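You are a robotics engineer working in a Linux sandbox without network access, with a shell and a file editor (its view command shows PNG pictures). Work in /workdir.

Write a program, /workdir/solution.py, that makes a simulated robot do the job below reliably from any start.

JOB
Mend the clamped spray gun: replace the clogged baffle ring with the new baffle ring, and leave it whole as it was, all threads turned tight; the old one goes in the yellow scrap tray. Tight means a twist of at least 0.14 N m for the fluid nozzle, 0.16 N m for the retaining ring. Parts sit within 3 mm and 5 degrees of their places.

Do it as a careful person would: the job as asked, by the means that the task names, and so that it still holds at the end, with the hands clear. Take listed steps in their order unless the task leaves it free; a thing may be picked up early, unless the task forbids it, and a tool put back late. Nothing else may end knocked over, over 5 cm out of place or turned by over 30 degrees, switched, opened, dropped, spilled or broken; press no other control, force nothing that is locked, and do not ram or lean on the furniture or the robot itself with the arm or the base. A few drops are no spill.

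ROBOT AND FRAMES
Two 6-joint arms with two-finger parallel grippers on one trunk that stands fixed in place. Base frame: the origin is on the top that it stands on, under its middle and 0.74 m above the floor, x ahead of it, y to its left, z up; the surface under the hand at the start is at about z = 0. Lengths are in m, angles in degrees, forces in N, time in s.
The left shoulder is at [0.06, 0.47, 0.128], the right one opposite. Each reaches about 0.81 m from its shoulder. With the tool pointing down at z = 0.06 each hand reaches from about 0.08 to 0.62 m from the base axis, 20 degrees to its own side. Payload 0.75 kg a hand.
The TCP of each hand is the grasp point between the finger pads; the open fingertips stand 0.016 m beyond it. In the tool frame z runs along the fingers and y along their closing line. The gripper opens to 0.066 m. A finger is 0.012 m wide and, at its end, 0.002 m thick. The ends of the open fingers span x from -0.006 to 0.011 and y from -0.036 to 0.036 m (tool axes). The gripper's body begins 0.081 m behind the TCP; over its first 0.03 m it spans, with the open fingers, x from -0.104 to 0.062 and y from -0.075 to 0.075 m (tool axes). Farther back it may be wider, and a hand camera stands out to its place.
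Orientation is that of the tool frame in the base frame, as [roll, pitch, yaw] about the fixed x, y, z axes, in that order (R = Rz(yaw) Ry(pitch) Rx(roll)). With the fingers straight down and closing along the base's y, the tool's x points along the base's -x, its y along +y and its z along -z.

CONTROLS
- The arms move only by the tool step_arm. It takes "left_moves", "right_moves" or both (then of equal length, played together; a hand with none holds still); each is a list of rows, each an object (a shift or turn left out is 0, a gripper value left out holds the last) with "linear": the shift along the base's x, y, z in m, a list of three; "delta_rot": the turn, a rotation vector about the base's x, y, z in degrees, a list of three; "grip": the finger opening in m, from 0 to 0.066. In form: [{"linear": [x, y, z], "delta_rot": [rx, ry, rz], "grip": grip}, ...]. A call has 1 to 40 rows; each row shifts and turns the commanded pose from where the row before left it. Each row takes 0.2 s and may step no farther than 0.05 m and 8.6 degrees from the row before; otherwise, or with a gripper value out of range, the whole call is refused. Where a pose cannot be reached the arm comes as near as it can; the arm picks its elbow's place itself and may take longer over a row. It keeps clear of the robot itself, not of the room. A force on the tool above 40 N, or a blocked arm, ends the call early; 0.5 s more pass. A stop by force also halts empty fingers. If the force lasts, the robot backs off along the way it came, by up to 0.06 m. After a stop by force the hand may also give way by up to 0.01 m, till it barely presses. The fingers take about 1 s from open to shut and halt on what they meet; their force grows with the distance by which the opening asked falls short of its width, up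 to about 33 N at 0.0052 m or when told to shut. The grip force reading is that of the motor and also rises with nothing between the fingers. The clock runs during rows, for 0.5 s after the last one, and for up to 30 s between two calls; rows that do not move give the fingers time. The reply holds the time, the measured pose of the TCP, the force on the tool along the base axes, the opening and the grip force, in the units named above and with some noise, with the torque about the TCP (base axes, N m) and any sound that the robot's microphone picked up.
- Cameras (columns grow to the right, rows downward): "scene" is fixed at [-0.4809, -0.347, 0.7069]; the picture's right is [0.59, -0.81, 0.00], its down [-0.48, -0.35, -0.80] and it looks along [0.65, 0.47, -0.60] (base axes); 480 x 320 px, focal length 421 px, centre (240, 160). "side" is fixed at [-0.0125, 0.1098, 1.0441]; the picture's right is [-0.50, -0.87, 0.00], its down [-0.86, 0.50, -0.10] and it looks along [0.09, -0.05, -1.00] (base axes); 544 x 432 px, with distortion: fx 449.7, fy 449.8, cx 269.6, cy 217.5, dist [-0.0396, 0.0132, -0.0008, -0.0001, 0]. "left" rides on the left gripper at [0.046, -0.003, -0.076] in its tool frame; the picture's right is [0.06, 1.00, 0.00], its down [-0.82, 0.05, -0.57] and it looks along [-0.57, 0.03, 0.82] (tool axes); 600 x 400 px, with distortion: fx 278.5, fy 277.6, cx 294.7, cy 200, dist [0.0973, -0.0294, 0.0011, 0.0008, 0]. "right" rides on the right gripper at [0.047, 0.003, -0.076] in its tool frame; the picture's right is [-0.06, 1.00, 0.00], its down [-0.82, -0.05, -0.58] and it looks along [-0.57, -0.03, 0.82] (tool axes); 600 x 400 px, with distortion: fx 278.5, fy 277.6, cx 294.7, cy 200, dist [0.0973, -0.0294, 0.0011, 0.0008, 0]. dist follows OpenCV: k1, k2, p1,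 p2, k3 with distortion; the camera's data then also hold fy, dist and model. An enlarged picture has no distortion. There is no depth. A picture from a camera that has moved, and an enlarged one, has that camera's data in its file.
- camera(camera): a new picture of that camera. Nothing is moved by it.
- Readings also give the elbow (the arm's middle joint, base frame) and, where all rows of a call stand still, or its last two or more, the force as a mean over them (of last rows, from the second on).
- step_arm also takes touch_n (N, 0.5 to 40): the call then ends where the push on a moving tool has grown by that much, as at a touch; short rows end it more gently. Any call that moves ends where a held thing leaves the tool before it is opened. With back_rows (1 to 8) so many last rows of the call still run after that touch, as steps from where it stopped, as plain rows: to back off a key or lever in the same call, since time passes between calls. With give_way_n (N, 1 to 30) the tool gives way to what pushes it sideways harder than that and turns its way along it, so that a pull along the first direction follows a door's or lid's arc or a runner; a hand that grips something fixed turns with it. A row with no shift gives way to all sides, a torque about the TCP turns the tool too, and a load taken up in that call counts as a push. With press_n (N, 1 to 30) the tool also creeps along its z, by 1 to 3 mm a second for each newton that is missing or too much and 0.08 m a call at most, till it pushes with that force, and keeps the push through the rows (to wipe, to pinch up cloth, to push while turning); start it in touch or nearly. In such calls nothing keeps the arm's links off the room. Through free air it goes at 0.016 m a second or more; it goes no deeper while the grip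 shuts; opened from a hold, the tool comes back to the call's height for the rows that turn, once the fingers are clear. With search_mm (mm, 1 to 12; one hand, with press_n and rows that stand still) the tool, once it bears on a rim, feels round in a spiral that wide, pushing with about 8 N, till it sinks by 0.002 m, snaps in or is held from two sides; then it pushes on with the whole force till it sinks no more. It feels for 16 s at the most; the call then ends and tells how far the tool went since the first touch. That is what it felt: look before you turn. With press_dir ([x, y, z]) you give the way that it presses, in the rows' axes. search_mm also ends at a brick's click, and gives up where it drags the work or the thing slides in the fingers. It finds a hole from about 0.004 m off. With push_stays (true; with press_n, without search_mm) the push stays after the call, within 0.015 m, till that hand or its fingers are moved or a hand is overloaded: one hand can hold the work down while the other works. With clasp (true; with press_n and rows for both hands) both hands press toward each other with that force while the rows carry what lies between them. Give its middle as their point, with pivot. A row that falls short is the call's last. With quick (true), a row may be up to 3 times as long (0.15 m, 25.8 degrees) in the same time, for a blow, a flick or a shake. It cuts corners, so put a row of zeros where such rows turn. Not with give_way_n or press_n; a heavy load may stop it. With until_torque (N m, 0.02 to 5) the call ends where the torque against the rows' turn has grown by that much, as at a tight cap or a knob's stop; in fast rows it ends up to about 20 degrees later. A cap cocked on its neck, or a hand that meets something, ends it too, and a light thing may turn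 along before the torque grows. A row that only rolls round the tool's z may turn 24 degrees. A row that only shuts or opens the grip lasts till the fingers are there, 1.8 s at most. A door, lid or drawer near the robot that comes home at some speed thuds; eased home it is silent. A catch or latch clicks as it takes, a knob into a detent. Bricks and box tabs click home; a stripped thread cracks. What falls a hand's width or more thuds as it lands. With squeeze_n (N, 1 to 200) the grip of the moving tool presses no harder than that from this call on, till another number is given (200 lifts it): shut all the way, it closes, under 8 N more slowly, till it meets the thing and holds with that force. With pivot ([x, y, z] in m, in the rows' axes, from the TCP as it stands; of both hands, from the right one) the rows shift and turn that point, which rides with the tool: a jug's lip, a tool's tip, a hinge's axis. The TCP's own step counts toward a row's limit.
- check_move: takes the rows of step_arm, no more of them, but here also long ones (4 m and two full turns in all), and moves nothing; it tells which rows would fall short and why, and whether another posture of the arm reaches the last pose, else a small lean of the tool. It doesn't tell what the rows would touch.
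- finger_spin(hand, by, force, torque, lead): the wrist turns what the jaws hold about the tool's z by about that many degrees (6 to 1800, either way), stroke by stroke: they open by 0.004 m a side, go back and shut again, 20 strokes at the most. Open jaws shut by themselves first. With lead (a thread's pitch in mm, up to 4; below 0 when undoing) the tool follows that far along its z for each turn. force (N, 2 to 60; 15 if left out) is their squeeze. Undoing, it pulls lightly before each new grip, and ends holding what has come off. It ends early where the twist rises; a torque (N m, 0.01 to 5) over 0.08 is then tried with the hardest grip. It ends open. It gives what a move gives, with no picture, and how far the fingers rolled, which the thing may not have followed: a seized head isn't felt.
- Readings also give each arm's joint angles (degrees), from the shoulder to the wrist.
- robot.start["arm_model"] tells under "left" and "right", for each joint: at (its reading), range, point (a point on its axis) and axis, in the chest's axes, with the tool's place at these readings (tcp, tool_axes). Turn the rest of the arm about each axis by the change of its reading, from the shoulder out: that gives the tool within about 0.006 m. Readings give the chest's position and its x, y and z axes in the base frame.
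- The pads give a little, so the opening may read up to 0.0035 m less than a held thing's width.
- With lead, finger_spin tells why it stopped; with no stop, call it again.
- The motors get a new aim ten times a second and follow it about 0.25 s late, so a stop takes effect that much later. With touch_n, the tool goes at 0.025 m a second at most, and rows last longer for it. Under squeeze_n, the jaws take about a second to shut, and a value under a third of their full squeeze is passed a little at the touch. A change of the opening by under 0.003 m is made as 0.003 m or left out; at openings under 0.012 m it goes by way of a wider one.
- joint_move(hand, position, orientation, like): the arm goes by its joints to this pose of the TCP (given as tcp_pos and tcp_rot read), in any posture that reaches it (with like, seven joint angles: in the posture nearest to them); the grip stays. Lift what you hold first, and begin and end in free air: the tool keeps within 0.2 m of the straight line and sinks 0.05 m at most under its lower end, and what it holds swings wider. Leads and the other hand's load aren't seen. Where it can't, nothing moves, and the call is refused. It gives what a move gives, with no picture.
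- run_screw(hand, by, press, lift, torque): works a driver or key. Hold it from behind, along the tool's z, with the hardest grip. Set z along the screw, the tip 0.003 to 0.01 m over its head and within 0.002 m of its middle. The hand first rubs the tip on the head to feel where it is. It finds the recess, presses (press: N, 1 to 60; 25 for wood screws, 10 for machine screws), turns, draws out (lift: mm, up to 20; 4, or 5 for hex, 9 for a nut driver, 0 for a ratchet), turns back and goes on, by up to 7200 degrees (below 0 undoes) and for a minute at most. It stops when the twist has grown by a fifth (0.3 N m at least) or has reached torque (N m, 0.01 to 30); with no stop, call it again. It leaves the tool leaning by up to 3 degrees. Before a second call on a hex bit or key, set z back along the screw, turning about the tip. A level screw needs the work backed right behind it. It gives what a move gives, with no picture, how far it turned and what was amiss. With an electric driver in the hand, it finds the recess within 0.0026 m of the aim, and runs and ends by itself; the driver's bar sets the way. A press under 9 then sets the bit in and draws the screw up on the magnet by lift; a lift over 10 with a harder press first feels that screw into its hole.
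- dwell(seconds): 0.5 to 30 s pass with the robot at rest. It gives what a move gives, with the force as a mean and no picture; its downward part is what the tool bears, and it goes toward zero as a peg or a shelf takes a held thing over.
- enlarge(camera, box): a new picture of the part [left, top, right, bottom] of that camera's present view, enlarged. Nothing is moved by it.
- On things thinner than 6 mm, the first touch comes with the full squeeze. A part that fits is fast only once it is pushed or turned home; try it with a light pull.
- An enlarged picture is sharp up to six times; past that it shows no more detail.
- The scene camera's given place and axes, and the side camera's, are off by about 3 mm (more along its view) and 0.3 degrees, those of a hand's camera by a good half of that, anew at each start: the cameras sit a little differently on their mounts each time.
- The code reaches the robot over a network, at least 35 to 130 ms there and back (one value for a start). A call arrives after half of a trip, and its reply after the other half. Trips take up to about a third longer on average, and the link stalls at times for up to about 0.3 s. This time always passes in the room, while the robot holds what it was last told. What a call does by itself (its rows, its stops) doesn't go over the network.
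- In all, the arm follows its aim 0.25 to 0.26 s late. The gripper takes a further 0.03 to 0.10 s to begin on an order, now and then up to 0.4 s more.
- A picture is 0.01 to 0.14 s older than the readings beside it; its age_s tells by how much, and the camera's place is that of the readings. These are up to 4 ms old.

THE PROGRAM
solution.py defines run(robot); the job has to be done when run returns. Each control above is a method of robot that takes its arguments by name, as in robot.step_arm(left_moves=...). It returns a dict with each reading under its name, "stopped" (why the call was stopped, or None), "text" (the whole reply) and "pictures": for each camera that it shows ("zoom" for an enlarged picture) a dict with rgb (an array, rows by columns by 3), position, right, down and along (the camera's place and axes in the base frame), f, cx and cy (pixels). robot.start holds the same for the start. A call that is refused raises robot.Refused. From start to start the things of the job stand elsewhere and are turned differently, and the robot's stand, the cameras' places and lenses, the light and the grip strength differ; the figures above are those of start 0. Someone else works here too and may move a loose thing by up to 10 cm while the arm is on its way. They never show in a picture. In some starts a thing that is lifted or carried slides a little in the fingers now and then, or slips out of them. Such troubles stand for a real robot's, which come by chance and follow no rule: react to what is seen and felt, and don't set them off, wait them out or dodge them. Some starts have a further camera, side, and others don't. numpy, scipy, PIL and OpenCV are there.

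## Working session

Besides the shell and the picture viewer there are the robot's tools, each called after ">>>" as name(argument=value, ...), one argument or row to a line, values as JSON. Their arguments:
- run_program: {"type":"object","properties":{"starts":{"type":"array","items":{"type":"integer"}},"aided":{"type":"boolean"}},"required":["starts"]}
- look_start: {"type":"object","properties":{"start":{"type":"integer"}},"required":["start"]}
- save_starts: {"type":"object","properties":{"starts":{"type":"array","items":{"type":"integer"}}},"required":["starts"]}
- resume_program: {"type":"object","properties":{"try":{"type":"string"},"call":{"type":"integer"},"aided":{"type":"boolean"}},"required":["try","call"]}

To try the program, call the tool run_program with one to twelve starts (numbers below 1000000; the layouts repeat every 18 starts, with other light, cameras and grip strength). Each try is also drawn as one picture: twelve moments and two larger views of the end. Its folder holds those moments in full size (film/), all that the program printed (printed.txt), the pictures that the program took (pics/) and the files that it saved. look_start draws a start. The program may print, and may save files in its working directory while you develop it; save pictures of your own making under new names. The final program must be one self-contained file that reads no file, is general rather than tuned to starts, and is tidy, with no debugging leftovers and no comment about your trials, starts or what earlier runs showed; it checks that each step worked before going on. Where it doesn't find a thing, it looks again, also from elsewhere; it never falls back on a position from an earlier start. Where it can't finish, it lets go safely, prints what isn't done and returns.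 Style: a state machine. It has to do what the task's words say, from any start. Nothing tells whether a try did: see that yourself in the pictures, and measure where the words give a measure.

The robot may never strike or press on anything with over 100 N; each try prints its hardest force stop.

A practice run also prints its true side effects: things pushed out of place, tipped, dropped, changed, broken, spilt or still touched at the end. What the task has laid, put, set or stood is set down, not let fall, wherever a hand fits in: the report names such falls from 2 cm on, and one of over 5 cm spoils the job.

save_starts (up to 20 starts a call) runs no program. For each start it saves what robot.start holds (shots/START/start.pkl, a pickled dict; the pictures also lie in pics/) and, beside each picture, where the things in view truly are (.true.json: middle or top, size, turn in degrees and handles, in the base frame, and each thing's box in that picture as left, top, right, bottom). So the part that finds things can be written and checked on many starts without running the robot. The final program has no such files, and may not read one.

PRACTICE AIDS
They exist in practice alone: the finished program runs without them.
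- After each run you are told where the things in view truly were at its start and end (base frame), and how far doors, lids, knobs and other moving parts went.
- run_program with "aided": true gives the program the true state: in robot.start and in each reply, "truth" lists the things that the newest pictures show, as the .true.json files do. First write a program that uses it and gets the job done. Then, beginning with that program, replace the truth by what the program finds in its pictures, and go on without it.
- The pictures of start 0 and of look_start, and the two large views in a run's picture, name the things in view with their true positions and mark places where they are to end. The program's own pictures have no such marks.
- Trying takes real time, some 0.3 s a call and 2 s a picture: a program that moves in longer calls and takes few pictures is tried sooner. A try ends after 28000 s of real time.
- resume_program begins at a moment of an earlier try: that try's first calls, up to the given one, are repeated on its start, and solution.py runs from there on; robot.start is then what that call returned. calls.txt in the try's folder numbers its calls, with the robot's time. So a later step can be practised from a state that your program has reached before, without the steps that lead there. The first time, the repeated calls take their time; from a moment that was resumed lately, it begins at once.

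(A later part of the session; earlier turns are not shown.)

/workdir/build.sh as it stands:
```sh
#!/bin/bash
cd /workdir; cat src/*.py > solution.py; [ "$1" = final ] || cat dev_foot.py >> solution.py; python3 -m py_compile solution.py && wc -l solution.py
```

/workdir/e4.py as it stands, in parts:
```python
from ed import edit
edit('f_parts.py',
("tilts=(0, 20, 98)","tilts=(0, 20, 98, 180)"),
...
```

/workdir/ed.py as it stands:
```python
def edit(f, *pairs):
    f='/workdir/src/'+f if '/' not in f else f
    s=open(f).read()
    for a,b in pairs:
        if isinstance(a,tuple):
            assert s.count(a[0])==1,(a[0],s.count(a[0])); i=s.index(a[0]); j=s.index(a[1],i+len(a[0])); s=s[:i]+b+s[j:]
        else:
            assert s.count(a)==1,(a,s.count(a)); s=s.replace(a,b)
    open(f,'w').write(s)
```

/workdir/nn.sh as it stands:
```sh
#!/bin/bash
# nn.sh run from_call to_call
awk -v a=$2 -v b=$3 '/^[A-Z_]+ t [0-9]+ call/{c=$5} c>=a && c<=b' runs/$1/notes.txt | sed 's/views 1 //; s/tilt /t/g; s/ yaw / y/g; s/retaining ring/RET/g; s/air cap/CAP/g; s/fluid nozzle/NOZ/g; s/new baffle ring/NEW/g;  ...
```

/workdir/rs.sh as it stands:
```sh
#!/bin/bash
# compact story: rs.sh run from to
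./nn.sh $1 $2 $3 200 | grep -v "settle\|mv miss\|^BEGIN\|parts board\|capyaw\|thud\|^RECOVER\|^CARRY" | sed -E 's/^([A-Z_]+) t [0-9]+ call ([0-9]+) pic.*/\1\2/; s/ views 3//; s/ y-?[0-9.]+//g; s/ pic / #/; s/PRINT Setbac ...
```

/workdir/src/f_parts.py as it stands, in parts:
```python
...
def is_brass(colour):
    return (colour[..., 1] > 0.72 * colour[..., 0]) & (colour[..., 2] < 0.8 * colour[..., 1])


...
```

```bash
cd /workdir && ./rs.sh 028_start52 500 524 300; ./rs.sh 028_start56 525 550 300; cat kp.py; python3 kp.py 028_start52:104,105,116 028_start56:116,117,128
```

```text
LIFT508 | CAP [89 83 41] t98 sup 0.53 #100 TRUE [105 80] z 17 t99
CHECK_GROUND510 APPROACH512 | CAP [92 211 65] t98 sup 0.54 #102 TRUE [107 216] z 42 t100 | CAP [94 210 40] t100 sup 0.53 #103 TRUE [109 215] z 18 t100
LOWER517 VERIFY524 | CAP [94 213 27 ] t96 sup 0.39 #104 TRUE [109 217] z 4 t99


LIFT532 | CAP None #112 TRUE [165 164] z 16 t99 | CAP None #112 TRUE [165 164] z 16 t99
CHECK_GROUND534 APPROACH538 | CAP [152 276 65] t102 sup 0.57 #114 TRUE [132 270] z 42 t100 | CAP [156 273 42] t98 sup 0.55 #115 TRUE [136 267] z 22 t97
LOWER543 VERIFY550 | CAP [157 271 27] t99 sup 0.42 #116 TRUE [137 265] z 4 t99

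from devkit import *
S = load_src(); globals().update({k: v for k, v in S.__dict__.items() if k[0] != '_'})
SH={s.name:s for s in (RETAINER,CAP,NOZZLE,NEW_BAFFLE,OLD_BAFFLE,HEAD,SOCKET)}
class FA:
    def __init__(s,k): s.k=k; s.top_colour=k['top']
    def camera_pose(s,q): return s.k['position'],s.k['axes']
def view_of(k):
    v=View(dict(rgb=cv2.imdecode(k['rgb'],1),f=k['focal'][0],fy=k['focal'][1],cx=k['centre'][0]+.5,cy=k['centre'][1]+.5,dist=k['dist']),FA(k),None); return v
def keeps(run): return pickle.load(open(f'/workdir/runs/{run}/keep.pkl','rb'))
def desc(s): return 'None' if s is None else '%s %s tilt %.1f yaw %.1f sup %.2f' % (s.shape.name, s.foot * 1000, s.tilt, s.yaw, s.support)
def draw(v,*ss):
    im=v.rgb.copy()
    for s,col in zip(ss,((0,255,0),(255,0,255),(255,0,0))):
        if s is None: continue
        for L in (s.outline(v,s.tilt>45 or s.side_on([v])),s.shape.marks):
            if len(L):
                for u in s.edges(v,L)[1]: cv2.circle(im,(int(round(u[0])),int(round(u[1]))),1,col,-1)
    return im
def sheet(ims,cols=3,w=450):
    ims=[cv2.resize(i,(w,w*2//3),interpolation=cv2.INTER_AREA) for i in ims]; ims+=[ims[0]*0]*(-len(ims)%cols)
    cv2.imwrite('/workdir/view/a.png',np.vstack([np.hstack(ims[k:k+cols]) for k in range(0,len(ims),cols)])[...,::-1])
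if __name__=='__main__':
    ims=[]
    for a in sys.argv[1:]:
        run,pics=a.split(':')
        for k in keeps(run):
            if str(k['pic']) in pics.split(','):
                v=view_of(k); sh=SH[k['name']]; g=Sighting(sh,*k['guess']); ims.append(draw(v,k['fit'] and Sighting(sh,*k['fit']),g)); cv2.putText(ims[-1],'%s %d'%(run,k['pic']),(5,25),0,0.8,(255,255,0),2)
                print(run,k['pic'],v.rgb.shape,np.nanmedian(v.colours(g.world(sh.face)),0),g.painted([v]),[round(refine(c,[v],(1.2,.8,.5,.3,.2,.2),.005,6,False).support,2) for c in candidates([g],[v],.008,.0005,3)])
    sheet(ims)
028_start52 104 (396, 600, 3) [1.2  1.12 0.61] True [0.44, 0.17, 0.16]
028_start52 105 (396, 600, 3) [0.61 0.44 0.11] True [0.68, 0.17, 0.14]
028_start52 116 (396, 600, 3) [0.62 0.44 0.1 ] False [0.74, 0.15, 0.12]
028_start56 116 (396, 600, 3) [0.96 0.86 0.46] True [0.4, 0.27, 0.24]
028_start56 117 (396, 600, 3) [0.64 0.44 0.11] False [0.67, 0.16, 0.16]
028_start56 128 (396, 600, 3) [0.71 0.49 0.13] False [0.67, 0.21, 0.14]
```

View /workdir/view/a.png

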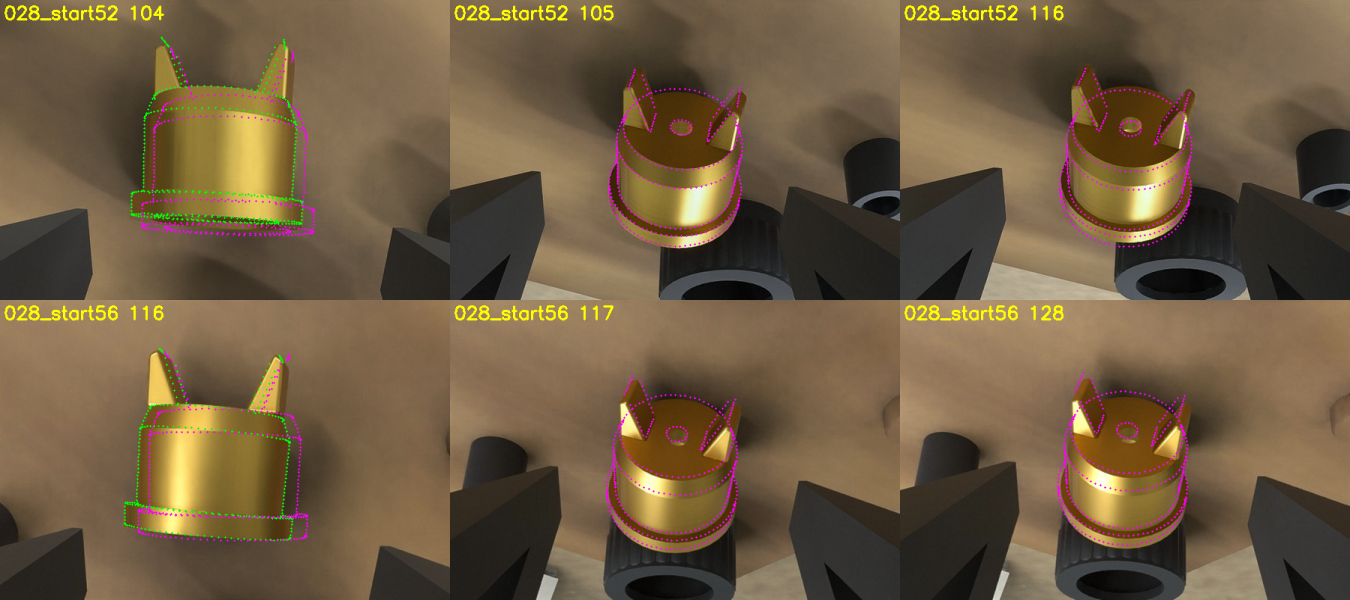

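```bash
cd /workdir && cat > /tmp/e.py <<'E'
from ed import edit
edit('f_parts.py',("(colour[..., 1] > 0.72 * colour[..., 0]) & (colour[..., 2] < 0.8 * colour[..., 1])","(colour[..., 1] > 0.55 * colour[..., 0]) & (colour[..., 2] < 0.8 * colour[..., 1])"))
E
PYTHONPATH=/workdir python3 /tmp/e.py; for r in $(ls runs | cut -c1-3 | sort -u | tail -22); do n=$(ls -d runs/${r}_* | wc -l); echo -n "$r($n): "; for d in runs/${r}_*; do [ -f $d/notes.txt ] && awk -v d=${d##*start} '/^[A-Z_]+ t [0-9]+ call/{st=$1; p=$8" "$9; z=$0; sub(/.*\[/,"",z)} /^ +! .*held thing left/{printf "[%s %s %s] ", d, st, p}' $d/notes.txt; done; echo; done | cut -c1-330; cat dev_slip.py
```

```text
007(1): 
008(3): 
009(1): 
010(1): 
011(1): 
012(1): 
013(1): 
014(1): 
015(12): 
016(6): 
017(12): 
018(2): 
019(4): 
020(6): 
021(1): 
022(12): [22 CARRY fluid nozzle/stood] [26 CARRY air cap/laid] 
023(8): [49 LIFT air cap/laid] 
024(8): [13 CHECK_MOUNT retaining ring/fitted] 
025(8): 
026(6): [8 CHECK_GROUND fluid nozzle/laid] 
027(8): [25 CHECK_MOUNT fluid nozzle/stood] 
028(8): [50 CHECK_MOUNT air cap/fitted] [52 CHECK_GROUND air cap/laid] [56 CHECK_GROUND air cap/laid] 

# ======== injected slips
def pack(v): return dict(pic={k: x for k, x in v.pic.items() if k != 'rgb'}, rgb=cv2.imencode('.jpg', v.rgb, [1, 95])[1], q=v.q, hidden=np.packbits(v.hidden), arm=v.arm.name)
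_vi = View.__init__
def _vinit(self, picture, arm, q): _vi(self, picture, arm, q); self.pic = picture
View.__init__ = _vinit
GEN = []
_bf2 = best_fit
def best_fit(guesses, views, reach, spread, lean, least):
    s = _bf2(guesses, views, reach, spread, lean, least)
    if lean > 90:
        a = views[0].arm; GEN.append(dict(views=[pack(v) for v in views], name=guesses[0].shape.name, guess=guesses[0].foot, fit=s and (s.foot, s.axes, s.support), truth=a.robot.truth.get(guesses[0].shape.name), errors=a.errors, top=a.top_colour, n=a.robot.n))
    return s
_gr = Bench.grasp
def _grasp(self, arm, s):
    r = _gr(self, arm, s)
    if r[1] is not None and (s.tilt > 8 or r[0] < 0.3): note('   grasp %.2f slant %.0f lean %.0f' % (r[0], s.in_tool(*r[1:]).slant, angle_between(r[2][:, 2], -UP)))
    return r
Bench.grasp = _grasp
_ld = Bench.leads
def _leads(self, part, views, near):
    r = _ld(self, part, views, near); t = views[0].arm.robot.truth.get(part.name)
    note('   leads', *(np.round(x[:2] * 1000) for x in r), 'TRUE', t and t['centre'])
    if len(views) < 12: LEADS.append(dict(views=[pack(v) for v in views], name=part.name, near=near, truth=t, errors=views[0].arm.errors, top=views[0].arm.top_colour, bench={k: v for k, v in vars(self).items() if k not in ('board', 'places')}, board=(self.board.foot, self.board.axes), places={k.name: (v.foot, v.axes) for k, v in self.places.items()}))
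    return r
LEADS = []; Bench.leads = _leads
_send = Arm.step
def _step(self, rows):
    m = self.robot.m
    if m.armed and m.hold is not None and self is m.arm and np.linalg.norm(self.pose()[0] - m.origin) < 1:
        p = self.pose()[0] + np.cumsum([r.get('linear', [0, 0, 0]) for r in rows], axis=0)
        far = np.flatnonzero(np.linalg.norm(p - m.origin, axis=1) > m.armed)
        if len(far):
            k = far[0]; m.armed = 0; rows = [dict(r) for r in rows[:k + 2]]; rows[max(k - 1, 0)]['grip'] = m.part.width + 0.008
            self.robot.step_arm(**{self.name + '_moves': rows}); self.robot.step_arm(**{self.name + '_moves': [{'grip': m.part.opening}]}); self.read(self.robot.dwell(seconds=1))
            self.lose_aim(); raise Setback('INJECTED %s at %s' % (m.part.name, np.round(self.pose()[0] * 1000)))
    _send(self, rows)
Arm.step = _step
class Slipper(Mender):
    armed = 0
    def lift(self):
        if self.steps[0] in self.plan:
            self.plan.remove(self.steps[0]); self.armed = self.rng.uniform(0.03, 0.13); self.origin = self.arm.pose()[0]
        return Mender.lift(self)
    def study(self):
        self.rng = np.random.default_rng(int(self.robot.last['time_s'] * 100 + 1e4 * abs(self.robot.start['left_contact_force'][0])))
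        self.plan = [STEPS[k] for k in self.rng.choice(SLIP_STEPS, SLIPS, replace=False)]
        return Mender.study(self)
def run(robot):
    m = Slipper(Rec(robot)); m.robot.__dict__['m'] = m
    try: m.run()
    except Exception: note(traceback.format_exc()); print('CRASH')
    finally: note('END', m.robot.last['time_s'], m.robot.n); pickle.dump(KEEP, open('keep.pkl', 'wb')); pickle.dump((robot.start, GEN[-12:], LEADS[-6:]), open('gen.pkl', 'wb'))
SLIP_STEPS, SLIPS = [0, 1, 2, 3, 4, 5, 6, 7], 3
```

```bash
cd /workdir && ./build.sh
```

```text
1994 solution.py
```

>>> run_program(
  starts=[52,56,58,59,60,61,62,63,64,65,66,67],
  aided=true,
)

```text
start 52: the program ran to its end; ended at 950 s after 683 calls; force stops 0; side effects: none; picture: runs/029_start52/film.png
truly, at the start (base frame, m): new baffle ring middle [0.123, 0.255, 0.017], turned -20.0 degrees; air cap middle [0.129, -0.01, 0.155], turned -90.0 degrees; retaining ring middle [0.129, -0.01, 0.136], turned -90.0 degrees; scrap top [0.035, -0.237, 0.004], turned -82.0 degrees; spray gun leaflet middle [0.306, -0.036, 0.133], turned -93.0 degrees; clamped spray gun middle [0.129, -0.04, 0.068], turned -90.0 degrees; gun parts board middle [0.077, 0.203, 0.014], turned -99.0 degrees; yellow scrap tray middle [0.035, -0.237, 0.015], turned -82.0 degrees
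truly, at the end (base frame, m): new baffle ring middle [0.129, -0.01, 0.135], turned 0.0 degrees; air cap middle [0.129, -0.01, 0.156], turned -89.0 degrees; fluid nozzle middle [0.129, -0.01, 0.142], turned -93.0 degrees; retaining ring middle [0.129, -0.01, 0.136], turned -47.0 degrees; clogged baffle ring middle [0.035, -0.238, 0.009], turned -75.0 degrees; scrap top [0.035, -0.236, 0.004], turned -82.0 degrees; gun parts board middle [0.077, 0.201, 0.014], turned -100.0 degrees; spray gun leaflet middle [0.306, -0.036, 0.133], turned -93.0 degrees; yellow scrap tray middle [0.035, -0.236, 0.015], turned -82.0 degrees; clamped spray gun middle [0.129, -0.04, 0.068], turned -90.0 degrees
Done.

start 56: the program ran to its end; ended at 845 s after 633 calls; force stops 0; side effects: none; picture: runs/029_start56/film.png
truly, at the start (base frame, m): new baffle ring middle [0.108, 0.241, 0.017], turned -143.0 degrees; air cap middle [0.179, 0.04, 0.155], turned -90.0 degrees; retaining ring middle [0.179, 0.04, 0.136], turned -90.0 degrees; scrap top [0.107, -0.217, 0.004], turned -61.0 degrees; spray gun leaflet middle [0.36, 0.091, 0.133], turned -91.0 degrees; clamped spray gun middle [0.179, 0.01, 0.068], turned -90.0 degrees; gun parts board middle [0.142, 0.274, 0.014], turned -87.0 degrees; yellow scrap tray middle [0.107, -0.217, 0.015], turned -61.0 degrees
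truly, at the end (base frame, m): new baffle ring middle [0.179, 0.04, 0.135], turned -135.0 degrees; air cap middle [0.179, 0.04, 0.156], turned -89.0 degrees; fluid nozzle middle [0.179, 0.04, 0.142], turned -85.0 degrees; retaining ring middle [0.179, 0.04, 0.136], turned -95.0 degrees; clogged baffle ring middle [0.11, -0.216, 0.009], turned -90.0 degrees; scrap top [0.107, -0.217, 0.004], turned -61.0 degrees; gun parts board middle [0.143, 0.273, 0.014], turned -87.0 degrees; spray gun leaflet middle [0.36, 0.091, 0.133], turned -91.0 degrees; yellow scrap tray middle [0.107, -0.217, 0.015], turned -61.0 degrees; clamped spray gun middle [0.179, 0.01, 0.068], turned -90.0 degrees
Done.

start 58: the program ran to its end; ended at 1182 s after 870 calls; force stops 0; side effects: none; picture: runs/029_start58/film.png
truly, at the start (base frame, m): new baffle ring middle [0.226, 0.227, 0.017], turned -27.0 degrees; air cap middle [0.179, 0.04, 0.155], turned -90.0 degrees; retaining ring middle [0.179, 0.04, 0.136], turned -90.0 degrees; scrap top [0.159, -0.217, 0.004], turned -70.0 degrees; spray gun leaflet middle [0.394, 0.08, 0.133], turned -87.0 degrees; gun parts board middle [0.141, 0.236, 0.014], turned -81.0 degrees; clamped spray gun middle [0.179, 0.01, 0.068], turned -90.0 degrees; lacquer bottle middle [0.179, -0.71, 0.02], turned -180.0 degrees; yellow scrap tray middle [0.159, -0.217, 0.015], turned -70.0 degrees; red touch-up bottle middle [0.079, -0.7, 0.02], turned -180.0 degrees
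truly, at the end (base frame, m): new baffle ring middle [0.179, 0.04, 0.135], turned 46.0 degrees; air cap middle [0.179, 0.04, 0.156], turned -90.0 degrees; fluid nozzle middle [0.179, 0.04, 0.142], turned 63.0 degrees; retaining ring middle [0.179, 0.04, 0.136], turned -4.0 degrees; clogged baffle ring middle [0.157, -0.21, 0.009], turned -104.0 degrees; scrap top [0.159, -0.217, 0.004], turned -70.0 degrees; gun parts board middle [0.141, 0.237, 0.014], turned -81.0 degrees; spray gun leaflet middle [0.394, 0.08, 0.133], turned -87.0 degrees; yellow scrap tray middle [0.159, -0.217, 0.015], turned -70.0 degrees; clamped spray gun middle [0.179, 0.01, 0.068], turned -90.0 degrees
Done.

start 59: the program ran to its end; ended at 836 s after 630 calls; force stops 0; side effects: none; picture: runs/029_start59/film.png
truly, at the start (base frame, m): new baffle ring middle [0.09, 0.278, 0.017], turned -66.0 degrees; air cap middle [0.179, 0.04, 0.155], turned -90.0 degrees; retaining ring middle [0.179, 0.04, 0.136], turned -90.0 degrees; scrap top [0.101, -0.213, 0.004], turned -82.0 degrees; spray gun leaflet middle [0.396, -0.013, 0.133], turned -95.0 degrees; gun parts board middle [0.159, 0.23, 0.014], turned -100.0 degrees; clamped spray gun middle [0.179, 0.01, 0.068], turned -90.0 degrees; lacquer bottle middle [0.179, -0.71, 0.02], turned -180.0 degrees; red touch-up bottle middle [0.079, -0.7, 0.02], turned -180.0 degrees
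truly, at the end (base frame, m): new baffle ring middle [0.179, 0.04, 0.135], turned 45.0 degrees; air cap middle [0.179, 0.04, 0.155], turned -90.0 degrees; fluid nozzle middle [0.179, 0.04, 0.142], turned -102.0 degrees; retaining ring middle [0.179, 0.04, 0.136], turned -81.0 degrees; clogged baffle ring middle [0.102, -0.21, 0.009], turned -90.0 degrees; scrap top [0.101, -0.213, 0.004], turned -82.0 degrees; gun parts board middle [0.159, 0.23, 0.014], turned -100.0 degrees; clamped spray gun middle [0.179, 0.01, 0.068], turned -90.0 degrees; yellow scrap tray middle [0.101, -0.213, 0.015], turned -82.0 degrees; spray gun leaflet middle [0.396, -0.013, 0.133], turned -95.0 degrees
Done.

start 60: the program ran to its end; ended at 1214 s after 914 calls; force stops 0; side effects: none; picture: runs/029_start60/film.png
truly, at the start (base frame, m): new baffle ring middle [0.066, 0.175, 0.017], turned -82.0 degrees; air cap middle [0.179, 0.04, 0.155], turned -90.0 degrees; retaining ring middle [0.179, 0.04, 0.136], turned -90.0 degrees; scrap top [0.144, -0.185, 0.004], turned -85.0 degrees; spray gun leaflet middle [0.365, 0.009, 0.133], turned -89.0 degrees; clamped spray gun middle [0.179, 0.01, 0.068], turned -90.0 degrees; yellow scrap tray middle [0.144, -0.185, 0.015], turned -85.0 degrees; gun parts board middle [0.096, 0.266, 0.014], turned -63.0 degrees
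truly, at the end (base frame, m): new baffle ring middle [0.18, 0.04, 0.135], turned -180.0 degrees; air cap middle [0.179, 0.04, 0.156], turned 91.0 degrees; fluid nozzle middle [0.179, 0.04, 0.142], turned -72.0 degrees; retaining ring middle [0.179, 0.04, 0.136], turned -37.0 degrees; clogged baffle ring middle [0.138, -0.183, 0.009], turned -90.0 degrees; scrap top [0.144, -0.185, 0.004], turned -85.0 degrees; gun parts board middle [0.096, 0.266, 0.014], turned -63.0 degrees; yellow scrap tray middle [0.144, -0.185, 0.015], turned -85.0 degrees; clamped spray gun middle [0.179, 0.01, 0.068], turned -90.0 degrees; spray gun leaflet middle [0.365, 0.009, 0.133], turned -89.0 degrees
Done.

start 61: the program ran to its end; ended at 839 s after 633 calls; force stops 0; side effects: none; picture: runs/029_start61/film.png
truly, at the start (base frame, m): new baffle ring middle [0.065, 0.324, 0.017], turned 67.0 degrees; air cap middle [0.179, 0.04, 0.155], turned -90.0 degrees; retaining ring middle [0.179, 0.04, 0.136], turned -90.0 degrees; scrap top [0.115, -0.244, 0.004], turned -75.0 degrees; spray gun leaflet middle [0.364, -0.014, 0.133], turned -87.0 degrees; clamped spray gun middle [0.179, 0.01, 0.068], turned -90.0 degrees; gun parts board middle [0.102, 0.257, 0.014], turned -92.0 degrees; yellow scrap tray middle [0.115, -0.244, 0.015], turned -75.0 degrees
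truly, at the end (base frame, m): new baffle ring middle [0.18, 0.04, 0.135], turned 136.0 degrees; air cap middle [0.179, 0.04, 0.156], turned -87.0 degrees; fluid nozzle middle [0.179, 0.04, 0.142], turned -91.0 degrees; retaining ring middle [0.179, 0.04, 0.136], turned -65.0 degrees; clogged baffle ring middle [0.113, -0.246, 0.009], turned -91.0 degrees; scrap top [0.115, -0.244, 0.004], turned -75.0 degrees; gun parts board middle [0.102, 0.257, 0.014], turned -92.0 degrees; yellow scrap tray middle [0.115, -0.244, 0.015], turned -75.0 degrees; clamped spray gun middle [0.179, 0.01, 0.068], turned -90.0 degrees; spray gun leaflet middle [0.364, -0.014, 0.133], turned -87.0 degrees
Done.

start 62: the program ran to its end; ended at 851 s after 623 calls; force stops 0; side effects: none; picture: runs/029_start62/film.png
truly, at the start (base frame, m): new baffle ring middle [0.005, 0.24, 0.005], turned 123.0 degrees; air cap middle [0.129, 0.04, 0.155], turned -90.0 degrees; retaining ring middle [0.129, 0.04, 0.136], turned -90.0 degrees; scrap top [0.021, -0.223, 0.004], turned -79.0 degrees; spray gun leaflet middle [0.334, -0.008, 0.133], turned -98.0 degrees; gun parts board middle [0.107, 0.247, 0.014], turned -89.0 degrees; clamped spray gun middle [0.129, 0.01, 0.068], turned -90.0 degrees; lacquer bottle middle [0.129, -0.71, 0.02], turned -180.0 degrees
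truly, at the end (base frame, m): new baffle ring middle [0.129, 0.04, 0.135], turned -136.0 degrees; air cap middle [0.129, 0.04, 0.156], turned -88.0 degrees; fluid nozzle middle [0.129, 0.04, 0.142], turned -91.0 degrees; retaining ring middle [0.129, 0.04, 0.136], turned -61.0 degrees; clogged baffle ring middle [0.018, -0.225, 0.009], turned -75.0 degrees; scrap top [0.021, -0.223, 0.004], turned -79.0 degrees; gun parts board middle [0.107, 0.248, 0.014], turned -89.0 degrees; spray gun leaflet middle [0.334, -0.008, 0.133], turned -98.0 degrees; clamped spray gun middle [0.129, 0.01, 0.068], turned -90.0 degrees; yellow scrap tray middle [0.021, -0.223, 0.015], turned -79.0 degrees
Done.

start 63: the program ran to its end; ended at 990 s after 702 calls; force stops 0; side effects: none; picture: runs/029_start63/film.png
truly, at the start (base frame, m): new baffle ring middle [0.054, 0.267, 0.017], turned 144.0 degrees; air cap middle [0.129, -0.01, 0.155], turned -90.0 degrees; retaining ring middle [0.129, -0.01, 0.136], turned -90.0 degrees; scrap top [0.018, -0.258, 0.004], turned -122.0 degrees; spray gun leaflet middle [0.334, -0.066, 0.133], turned -88.0 degrees; clamped spray gun middle [0.129, -0.04, 0.068], turned -90.0 degrees; gun parts board middle [0.126, 0.241, 0.014], turned -88.0 degrees; yellow scrap tray middle [0.018, -0.258, 0.015], turned -122.0 degrees
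truly, at the end (base frame, m): new baffle ring middle [0.128, -0.01, 0.135], turned -136.0 degrees; air cap middle [0.129, -0.01, 0.155], turned -88.0 degrees; fluid nozzle middle [0.129, -0.01, 0.142], turned 104.0 degrees; retaining ring middle [0.129, -0.01, 0.136], turned -65.0 degrees; clogged baffle ring middle [0.018, -0.261, 0.009], turned -74.0 degrees; scrap top [0.018, -0.258, 0.004], turned -122.0 degrees; gun parts board middle [0.126, 0.242, 0.014], turned -88.0 degrees; spray gun leaflet middle [0.334, -0.066, 0.133], turned -88.0 degrees; yellow scrap tray middle [0.018, -0.258, 0.015], turned -122.0 degrees; clamped spray gun middle [0.129, -0.04, 0.068], turned -90.0 degrees
Done.

start 64: the program ran to its end; ended at 832 s after 647 calls; force stops 0; side effects: none; picture: runs/029_start64/film.png
truly, at the start (base frame, m): new baffle ring middle [0.159, 0.204, 0.017], turned -52.0 degrees; air cap middle [0.179, 0.04, 0.155], turned -90.0 degrees; retaining ring middle [0.179, 0.04, 0.136], turned -90.0 degrees; scrap top [0.074, -0.217, 0.004], turned -71.0 degrees; spray gun leaflet middle [0.401, 0.049, 0.133], turned -87.0 degrees; clamped spray gun middle [0.179, 0.01, 0.068], turned -90.0 degrees; gun parts board middle [0.167, 0.253, 0.014], turned -89.0 degrees; yellow scrap tray middle [0.074, -0.217, 0.015], turned -71.0 degrees
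truly, at the end (base frame, m): new baffle ring middle [0.179, 0.04, 0.135], turned 180.0 degrees; air cap middle [0.179, 0.04, 0.156], turned -88.0 degrees; fluid nozzle middle [0.179, 0.04, 0.142], turned -133.0 degrees; retaining ring middle [0.179, 0.04, 0.136], turned -91.0 degrees; clogged baffle ring middle [0.073, -0.215, 0.009], turned -87.0 degrees; scrap top [0.074, -0.217, 0.004], turned -71.0 degrees; gun parts board middle [0.168, 0.253, 0.014], turned -89.0 degrees; spray gun leaflet middle [0.401, 0.049, 0.133], turned -87.0 degrees; clamped spray gun middle [0.179, 0.01, 0.068], turned -90.0 degrees; yellow scrap tray middle [0.074, -0.217, 0.015], turned -71.0 degrees
Done.

start 65: the program ran to its end; ended at 1191 s after 877 calls; force stops 0; side effects: none; picture: runs/029_start65/film.png
truly, at the start (base frame, m): new baffle ring middle [0.064, 0.293, 0.012], turned -7.0 degrees; air cap middle [0.129, -0.01, 0.155], turned -90.0 degrees; retaining ring middle [0.129, -0.01, 0.136], turned -90.0 degrees; scrap top [0.058, -0.261, 0.004], turned -65.0 degrees; spray gun leaflet middle [0.338, 0.007, 0.133], turned -81.0 degrees; clamped spray gun middle [0.129, -0.04, 0.068], turned -90.0 degrees; yellow scrap tray middle [0.058, -0.261, 0.015], turned -65.0 degrees; gun parts board middle [0.08, 0.202, 0.014], turned -56.0 degrees
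truly, at the end (base frame, m): new baffle ring middle [0.129, -0.01, 0.135], turned 136.0 degrees; air cap middle [0.129, -0.01, 0.156], turned -89.0 degrees; fluid nozzle middle [0.129, -0.01, 0.142], turned -106.0 degrees; retaining ring middle [0.129, -0.01, 0.136], turned -137.0 degrees; clogged baffle ring middle [0.058, -0.267, 0.009], turned -75.0 degrees; scrap top [0.058, -0.261, 0.004], turned -65.0 degrees; gun parts board middle [0.08, 0.203, 0.014], turned -56.0 degrees; spray gun leaflet middle [0.338, 0.007, 0.133], turned -81.0 degrees; yellow scrap tray middle [0.058, -0.261, 0.015], turned -65.0 degrees; clamped spray gun middle [0.129, -0.04, 0.068], turned -90.0 degrees
Done.

start 66: the program ran to its end; ended at 893 s after 641 calls; force stops 0; side effects: none; picture: runs/029_start66/film.png
truly, at the start (base frame, m): new baffle ring middle [0.084, 0.194, 0.017], turned -80.0 degrees; air cap middle [0.179, 0.04, 0.155], turned -90.0 degrees; retaining ring middle [0.179, 0.04, 0.136], turned -90.0 degrees; scrap top [0.106, -0.204, 0.004], turned -82.0 degrees; spray gun leaflet middle [0.396, 0.062, 0.133], turned -98.0 degrees; clamped spray gun middle [0.179, 0.01, 0.068], turned -90.0 degrees; yellow scrap tray middle [0.106, -0.204, 0.015], turned -82.0 degrees; gun parts board middle [0.104, 0.245, 0.014], turned -119.0 degrees
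truly, at the end (base frame, m): new baffle ring middle [0.179, 0.04, 0.135], turned 0.0 degrees; air cap middle [0.179, 0.04, 0.156], turned -88.0 degrees; fluid nozzle middle [0.179, 0.04, 0.142], turned 3.0 degrees; retaining ring middle [0.179, 0.04, 0.136], turned -82.0 degrees; clogged baffle ring middle [0.105, -0.204, 0.009], turned -88.0 degrees; scrap top [0.106, -0.204, 0.004], turned -82.0 degrees; gun parts board middle [0.104, 0.245, 0.014], turned -119.0 degrees; spray gun leaflet middle [0.396, 0.062, 0.133], turned -98.0 degrees; clamped spray gun middle [0.179, 0.01, 0.068], turned -90.0 degrees; yellow scrap tray middle [0.106, -0.204, 0.015], turned -82.0 degrees
Done.

start 67: the program ran to its end; ended at 819 s after 581 calls; force stops 0; side effects: none; picture: runs/029_start67/film.png
truly, at the start (base frame, m): new baffle ring middle [0.017, 0.227, 0.014], turned -109.0 degrees; air cap middle [0.129, 0.04, 0.155], turned -90.0 degrees; retaining ring middle [0.129, 0.04, 0.136], turned -90.0 degrees; scrap top [0.03, -0.196, 0.004], turned -110.0 degrees; spray gun leaflet middle [0.346, 0.035, 0.133], turned -94.0 degrees; gun parts board middle [0.107, 0.211, 0.014], turned -96.0 degrees; clamped spray gun middle [0.129, 0.01, 0.068], turned -90.0 degrees; lacquer bottle middle [0.129, -0.71, 0.02], turned -180.0 degrees
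truly, at the end (base frame, m): new baffle ring middle [0.129, 0.04, 0.135], turned -45.0 degrees; air cap middle [0.129, 0.04, 0.155], turned -87.0 degrees; fluid nozzle middle [0.129, 0.04, 0.142], turned 174.0 degrees; retaining ring middle [0.129, 0.04, 0.136], turned -76.0 degrees; clogged baffle ring middle [0.027, -0.194, 0.009], turned -74.0 degrees; scrap top [0.03, -0.196, 0.004], turned -110.0 degrees; gun parts board middle [0.107, 0.211, 0.014], turned -96.0 degrees; spray gun leaflet middle [0.346, 0.035, 0.133], turned -94.0 degrees; clamped spray gun middle [0.129, 0.01, 0.068], turned -90.0 degrees; yellow scrap tray middle [0.03, -0.196, 0.015], turned -110.0 degrees
Done.
```

```bash
cd /workdir; python3 sm.py 029 | sed 's/; commanded pose is now measured[^;]*//; s/stopped in row//g; s/(left hand)://g' | cut -c1-420; cp solution.py good_029_dev.py
```

```text
029_start52 OK 950.2 683 F18 .15/.31/.25 .21/.32/.60 | search@293 NEW/fitted 
029_start56 OK 845.2 633 F13 .21/.27/.27 .13/.25/.33 |  
029_start58 OK 1182.0 870 F12 .12/.30/.20 .21/.30/.41 .20/.30/.81 | inspect@614 The CAP has turned.; verify@686 The CAP does not sit right yet. 
029_start59 OK 836.1 630 F12 .26/.25/.32 .19/.32/.59 |  
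029_start60 OK 1213.5 914 F21 .10/.24/.32 .15/.28/.44 .24/.35/.65 | search@479 CAP/fitted; inspect@656 The CAP has turned.; verify@722 The CAP does not sit right yet.; lower@782 RET does not go down 
029_start61 OK 838.8 633 F14 .11/.24/.30 .23/.33/.80 |  
029_start62 OK 851.2 623 F15 .20/.24/.28 .22/.27/.49 |  
029_start63 OK 990.3 702 F11 .29/.22/.32 .20/.29/.66 | verify@508 The CAP does not sit right yet.; search@554 RET/fitted 
029_start64 OK 831.8 647 F17 .12/.30/.26 .19/.32/.31 |  
029_start65 OK 1190.6 877 F12 .19/.29/.28 .25/.36/.81 .26/.29/.37 | inspect@630 The CAP has turned.; verify@708 The CAP does not sit right yet. 
029_start66 OK 892.9 641 F12 .14/.28/.27 .23/.27/.45 | search@490 RET/fitted 
029_start67 OK 819.3 581 F19 .17/.32/.23 .31/.34/.53 |  
```

```bash
cd /workdir && ./build.sh && sed -i 's/^SLIP_STEPS, SLIPS = .*/SLIP_STEPS, SLIPS = [0, 1, 2, 3, 4, 5, 6, 7], 2/' dev_slip.py && cat dev_slip.py >> solution.py && python3 -m py_compile solution.py
```

```text
1994 solution.py
```

>>> run_program(
  starts=[70,71,72,73,74,75,76,77,78,79],
  aided=true,
)

```text
start 70: the program ran to its end; ended at 1000 s after 762 calls; force stops 0; side effects: none; picture: runs/030_start70/film.png
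truly, at the start (base frame, m): new baffle ring middle [0.123, 0.255, 0.017], turned -20.0 degrees; air cap middle [0.129, -0.01, 0.155], turned -90.0 degrees; retaining ring middle [0.129, -0.01, 0.136], turned -90.0 degrees; scrap top [0.035, -0.237, 0.004], turned -82.0 degrees; spray gun leaflet middle [0.306, -0.036, 0.133], turned -93.0 degrees; clamped spray gun middle [0.129, -0.04, 0.068], turned -90.0 degrees; gun parts board middle [0.077, 0.203, 0.014], turned -99.0 degrees; yellow scrap tray middle [0.035, -0.237, 0.015], turned -82.0 degrees
truly, at the end (base frame, m): new baffle ring middle [0.129, -0.01, 0.135], turned -46.0 degrees; air cap middle [0.129, -0.01, 0.156], turned -93.0 degrees; fluid nozzle middle [0.129, -0.01, 0.142], turned 94.0 degrees; retaining ring middle [0.129, -0.01, 0.136], turned -77.0 degrees; clogged baffle ring middle [0.061, -0.226, 0.009], turned -147.0 degrees; scrap top [0.035, -0.237, 0.004], turned -82.0 degrees; gun parts board middle [0.077, 0.203, 0.014], turned -99.0 degrees; spray gun leaflet middle [0.306, -0.036, 0.133], turned -93.0 degrees; yellow scrap tray middle [0.035, -0.237, 0.015], turned -82.0 degrees; clamped spray gun middle [0.129, -0.04, 0.068], turned -90.0 degrees
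Done.

start 71: the program ran to its end; ended at 909 s after 568 calls; force stops 0; side effects: none; picture: runs/030_start71/film.png
truly, at the start (base frame, m): new baffle ring middle [0.021, 0.295, 0.017], turned -113.0 degrees; air cap middle [0.129, 0.04, 0.155], turned -90.0 degrees; retaining ring middle [0.129, 0.04, 0.136], turned -90.0 degrees; scrap top [0.043, -0.196, 0.004], turned -99.0 degrees; gun parts board middle [0.094, 0.245, 0.014], turned -94.0 degrees; lacquer bottle middle [0.129, -0.71, 0.02], turned -180.0 degrees; spray gun leaflet middle [0.318, 0.016, 0.133], turned -90.0 degrees
truly, at the end (base frame, m): new baffle ring middle [0.129, 0.039, 0.135], turned -142.0 degrees; air cap middle [0.129, 0.264, 0.028], turned -120.0 degrees; fluid nozzle middle [0.092, 0.149, 0.01], turned -175.0 degrees; retaining ring middle [0.08, 0.23, 0.024], turned -54.0 degrees; clogged baffle ring middle [0.044, -0.195, 0.009], turned -74.0 degrees; scrap top [0.043, -0.196, 0.004], turned -99.0 degrees; gun parts board middle [0.094, 0.245, 0.014], turned -94.0 degrees; spray gun leaflet middle [0.318, 0.016, 0.133], turned -90.0 degrees; clamped spray gun middle [0.129, 0.01, 0.068], turned -90.0 degrees; yellow scrap tray middle [0.043, -0.196, 0.015], turned -99.0 degrees
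Not done: fluid nozzle not fitted; air cap not fitted; retai

start 72: the program ran to its end; ended at 1158 s after 779 calls; force stops 0; side effects: none; picture: runs/030_start72/film.png
truly, at the start (base frame, m): new baffle ring middle [0.111, 0.226, 0.017], turned -48.0 degrees; air cap middle [0.179, 0.04, 0.155], turned -90.0 degrees; retaining ring middle [0.179, 0.04, 0.136], turned -90.0 degrees; scrap top [0.135, -0.203, 0.004], turned -83.0 degrees; spray gun leaflet middle [0.397, 0.097, 0.133], turned -104.0 degrees; gun parts board middle [0.143, 0.277, 0.014], turned -84.0 degrees; clamped spray gun middle [0.179, 0.01, 0.068], turned -90.0 degrees; lacquer bottle middle [0.179, -0.71, 0.02], turned -180.0 degrees; red touch-up bottle middle [0.079, -0.7, 0.02], turned -180.0 degrees; yellow scrap tray middle [0.135, -0.203, 0.015], turned -83.0 degrees
truly, at the end (base frame, m): new baffle ring middle [0.179, 0.04, 0.135], turned -44.0 degrees; air cap middle [0.179, 0.04, 0.155], turned 90.0 degrees; fluid nozzle middle [0.179, 0.04, 0.142], turned -99.0 degrees; retaining ring middle [0.179, 0.04, 0.136], turned -81.0 degrees; clogged baffle ring middle [0.136, -0.202, 0.009], turned -90.0 degrees; scrap top [0.135, -0.203, 0.004], turned -83.0 degrees; gun parts board middle [0.142, 0.277, 0.014], turned -84.0 degrees; spray gun leaflet middle [0.397, 0.097, 0.133], turned -104.0 degrees; yellow scrap tray middle [0.135, -0.203, 0.015], turned -83.0 degrees; clamped spray gun middle [0.179, 0.01, 0.068], turned -90.0 degrees
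Done.

start 73: the program ran to its end; ended at 1414 s after 826 calls; force stops 0; side effects: none; picture: runs/030_start73/film.png
truly, at the start (base frame, m): new baffle ring middle [0.067, 0.294, 0.017], turned -15.0 degrees; air cap middle [0.129, 0.04, 0.155], turned -90.0 degrees; retaining ring middle [0.129, 0.04, 0.136], turned -90.0 degrees; scrap top [0.093, -0.238, 0.004], turned -96.0 degrees; spray gun leaflet middle [0.345, 0.099, 0.133], turned -88.0 degrees; clamped spray gun middle [0.129, 0.01, 0.068], turned -90.0 degrees; gun parts board middle [0.013, 0.269, 0.014], turned -96.0 degrees; lacquer bottle middle [0.129, -0.71, 0.02], turned -180.0 degrees; yellow scrap tray middle [0.093, -0.238, 0.015], turned -96.0 degrees
truly, at the end (base frame, m): new baffle ring middle [0.128, 0.04, 0.135], turned 0.0 degrees; air cap middle [0.129, 0.04, 0.155], turned -89.0 degrees; fluid nozzle middle [0.129, 0.04, 0.142], turned 101.0 degrees; retaining ring middle [0.129, 0.04, 0.136], turned -60.0 degrees; clogged baffle ring middle [0.098, -0.238, 0.009], turned -90.0 degrees; scrap top [0.094, -0.238, 0.004], turned -96.0 degrees; spray gun leaflet middle [0.356, 0.117, 0.133], turned -91.0 degrees; gun parts board middle [0.013, 0.269, 0.014], turned -96.0 degrees; yellow scrap tray middle [0.094, -0.238, 0.015], turned -96.0 degrees; clamped spray gun middle [0.129, 0.01, 0.068], turned -90.0 degrees
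Done.

start 74: the program ran to its end; ended at 1017 s after 717 calls; force stops 0; side effects: none; picture: runs/030_start74/film.png
truly, at the start (base frame, m): new baffle ring middle [0.108, 0.241, 0.017], turned -143.0 degrees; air cap middle [0.179, 0.04, 0.155], turned -90.0 degrees; retaining ring middle [0.179, 0.04, 0.136], turned -90.0 degrees; scrap top [0.107, -0.217, 0.004], turned -61.0 degrees; spray gun leaflet middle [0.36, 0.091, 0.133], turned -91.0 degrees; gun parts board middle [0.142, 0.274, 0.014], turned -87.0 degrees; clamped spray gun middle [0.179, 0.01, 0.068], turned -90.0 degrees; lacquer bottle middle [0.179, -0.71, 0.02], turned -180.0 degrees; red touch-up bottle middle [0.079, -0.7, 0.02], turned -180.0 degrees
truly, at the end (base frame, m): new baffle ring middle [0.179, 0.04, 0.135], turned -135.0 degrees; air cap middle [0.179, 0.04, 0.155], turned -88.0 degrees; fluid nozzle middle [0.179, 0.04, 0.142], turned -100.0 degrees; retaining ring middle [0.179, 0.04, 0.136], turned -94.0 degrees; scrap top [0.107, -0.217, 0.004], turned -61.0 degrees; gun parts board middle [0.143, 0.274, 0.014], turned -86.0 degrees; spray gun leaflet middle [0.36, 0.091, 0.133], turned -91.0 degrees; yellow scrap tray middle [0.107, -0.217, 0.015], turned -61.0 degrees; clamped spray gun middle [0.179, 0.01, 0.068], turned -90.0 degrees
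Done.

start 75: the program ran to its end; ended at 362 s after 250 calls; force stops 0; side effects: none; picture: runs/030_start75/film.png
truly, at the start (base frame, m): new baffle ring middle [0.15, 0.189, 0.017], turned 150.0 degrees; air cap middle [0.129, 0.04, 0.155], turned -90.0 degrees; retaining ring middle [0.129, 0.04, 0.136], turned -90.0 degrees; scrap top [0.158, -0.226, 0.004], turned -82.0 degrees; spray gun leaflet middle [0.333, 0.081, 0.133], turned -94.0 degrees; gun parts board middle [0.083, 0.248, 0.014], turned -76.0 degrees; clamped spray gun middle [0.129, 0.01, 0.068], turned -90.0 degrees; yellow scrap tray middle [0.158, -0.226, 0.015], turned -82.0 degrees; lacquer bottle middle [0.129, -0.71, 0.02], turned -180.0 degrees
truly, at the end (base frame, m): new baffle ring middle [0.15, 0.189, 0.017], turned 150.0 degrees; air cap middle [0.115, 0.031, 0.156], turned -82.0 degrees; fluid nozzle middle [0.115, 0.031, 0.142], turned -84.0 degrees; retaining ring middle [0.115, 0.031, 0.141], turned 35.0 degrees; scrap top [0.158, -0.226, 0.004], turned -82.0 degrees; gun parts board middle [0.083, 0.248, 0.014], turned -76.0 degrees; spray gun leaflet middle [0.333, 0.081, 0.133], turned -94.0 degrees; yellow scrap tray middle [0.158, -0.226, 0.015], turned -82.0 degrees; clamped spray gun middle [0.118, 0.001, 0.068], turned -84.0 degrees
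Not done: retaining ring not laid aside; air cap not laid as

start 76: the program ran to its end; ended at 1061 s after 752 calls; force stops 0; side effects: none; picture: runs/030_start76/film.png
truly, at the start (base frame, m): new baffle ring middle [0.226, 0.227, 0.017], turned -27.0 degrees; air cap middle [0.179, 0.04, 0.155], turned -90.0 degrees; retaining ring middle [0.179, 0.04, 0.136], turned -90.0 degrees; scrap top [0.159, -0.217, 0.004], turned -70.0 degrees; spray gun leaflet middle [0.394, 0.08, 0.133], turned -87.0 degrees; clamped spray gun middle [0.179, 0.01, 0.068], turned -90.0 degrees; gun parts board middle [0.141, 0.236, 0.014], turned -81.0 degrees; yellow scrap tray middle [0.159, -0.217, 0.015], turned -70.0 degrees
truly, at the end (base frame, m): new baffle ring middle [0.179, 0.04, 0.135], turned 46.0 degrees; air cap middle [0.179, 0.04, 0.156], turned -87.0 degrees; fluid nozzle middle [0.179, 0.04, 0.142], turned -91.0 degrees; retaining ring middle [0.179, 0.04, 0.136], turned -65.0 degrees; clogged baffle ring middle [0.161, -0.214, 0.009], turned -105.0 degrees; scrap top [0.159, -0.217, 0.004], turned -70.0 degrees; gun parts board middle [0.141, 0.236, 0.014], turned -81.0 degrees; spray gun leaflet middle [0.394, 0.08, 0.133], turned -87.0 degrees; yellow scrap tray middle [0.159, -0.217, 0.015], turned -70.0 degrees; clamped spray gun middle [0.179, 0.01, 0.068], turned -90.0 degrees
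Done.

start 77: the program ran to its end; ended at 1277 s after 795 calls; force stops 0; side effects: none; picture: runs/030_start77/film.png
truly, at the start (base frame, m): new baffle ring middle [0.09, 0.278, 0.017], turned -66.0 degrees; air cap middle [0.179, 0.04, 0.155], turned -90.0 degrees; retaining ring middle [0.179, 0.04, 0.136], turned -90.0 degrees; scrap top [0.101, -0.213, 0.004], turned -82.0 degrees; spray gun leaflet middle [0.396, -0.013, 0.133], turned -95.0 degrees; gun parts board middle [0.159, 0.23, 0.014], turned -100.0 degrees; clamped spray gun middle [0.179, 0.01, 0.068], turned -90.0 degrees; lacquer bottle middle [0.179, -0.71, 0.02], turned -180.0 degrees
truly, at the end (base frame, m): new baffle ring middle [0.179, 0.039, 0.135], turned 45.0 degrees; air cap middle [0.179, 0.04, 0.155], turned -87.0 degrees; fluid nozzle middle [0.179, 0.04, 0.142], turned -31.0 degrees; retaining ring middle [0.179, 0.04, 0.136], turned -7.0 degrees; clogged baffle ring middle [0.102, -0.209, 0.009], turned -91.0 degrees; scrap top [0.101, -0.213, 0.004], turned -82.0 degrees; gun parts board middle [0.159, 0.23, 0.014], turned -100.0 degrees; clamped spray gun middle [0.179, 0.01, 0.068], turned -90.0 degrees; yellow scrap tray middle [0.101, -0.213, 0.015], turned -82.0 degrees; spray gun leaflet middle [0.396, -0.013, 0.133], turned -95.0 degrees
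Done.

start 78: the program ran to its end; ended at 1082 s after 761 calls; force stops 0; side effects: none; picture: runs/030_start78/film.png
truly, at the start (base frame, m): new baffle ring middle [0.066, 0.175, 0.017], turned -82.0 degrees; air cap middle [0.179, 0.04, 0.155], turned -90.0 degrees; retaining ring middle [0.179, 0.04, 0.136], turned -90.0 degrees; scrap top [0.144, -0.185, 0.004], turned -85.0 degrees; spray gun leaflet middle [0.365, 0.009, 0.133], turned -89.0 degrees; clamped spray gun middle [0.179, 0.01, 0.068], turned -90.0 degrees; gun parts board middle [0.096, 0.266, 0.014], turned -63.0 degrees; lacquer bottle middle [0.179, -0.71, 0.02], turned -180.0 degrees; red touch-up bottle middle [0.079, -0.7, 0.02], turned -180.0 degrees
truly, at the end (base frame, m): new baffle ring middle [0.18, 0.039, 0.135], turned -45.0 degrees; air cap middle [0.179, 0.04, 0.155], turned -88.0 degrees; fluid nozzle middle [0.179, 0.04, 0.142], turned -100.0 degrees; retaining ring middle [0.179, 0.04, 0.136], turned 116.0 degrees; clogged baffle ring middle [0.147, -0.181, 0.009], turned -89.0 degrees; scrap top [0.144, -0.185, 0.004], turned -85.0 degrees; gun parts board middle [0.096, 0.268, 0.014], turned -62.0 degrees; yellow scrap tray middle [0.144, -0.185, 0.015], turned -85.0 degrees; clamped spray gun middle [0.179, 0.01, 0.068], turned -90.0 degrees; spray gun leaflet middle [0.365, 0.009, 0.133], turned -89.0 degrees
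Done.

start 79: the program ran to its end; ended at 1064 s after 719 calls; force stops 0; side effects: none; picture: runs/030_start79/film.png
truly, at the start (base frame, m): new baffle ring middle [0.065, 0.324, 0.017], turned 67.0 degrees; air cap middle [0.179, 0.04, 0.155], turned -90.0 degrees; retaining ring middle [0.179, 0.04, 0.136], turned -90.0 degrees; scrap top [0.115, -0.244, 0.004], turned -75.0 degrees; spray gun leaflet middle [0.364, -0.014, 0.133], turned -87.0 degrees; gun parts board middle [0.102, 0.257, 0.014], turned -92.0 degrees; clamped spray gun middle [0.179, 0.01, 0.068], turned -90.0 degrees; lacquer bottle middle [0.179, -0.71, 0.02], turned -180.0 degrees; yellow scrap tray middle [0.115, -0.244, 0.015], turned -75.0 degrees
truly, at the end (base frame, m): new baffle ring middle [0.179, 0.04, 0.135], turned 136.0 degrees; air cap middle [0.179, 0.04, 0.156], turned -92.0 degrees; fluid nozzle middle [0.179, 0.04, 0.142], turned 140.0 degrees; retaining ring middle [0.179, 0.04, 0.136], turned -37.0 degrees; clogged baffle ring middle [0.114, -0.244, 0.009], turned -89.0 degrees; scrap top [0.115, -0.244, 0.004], turned -75.0 degrees; gun parts board middle [0.102, 0.257, 0.014], turned -92.0 degrees; yellow scrap tray middle [0.115, -0.244, 0.015], turned -75.0 degrees; clamped spray gun middle [0.179, 0.01, 0.068], turned -90.0 degrees; spray gun leaflet middle [0.364, -0.014, 0.133], turned -87.0 degrees
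Done.
```

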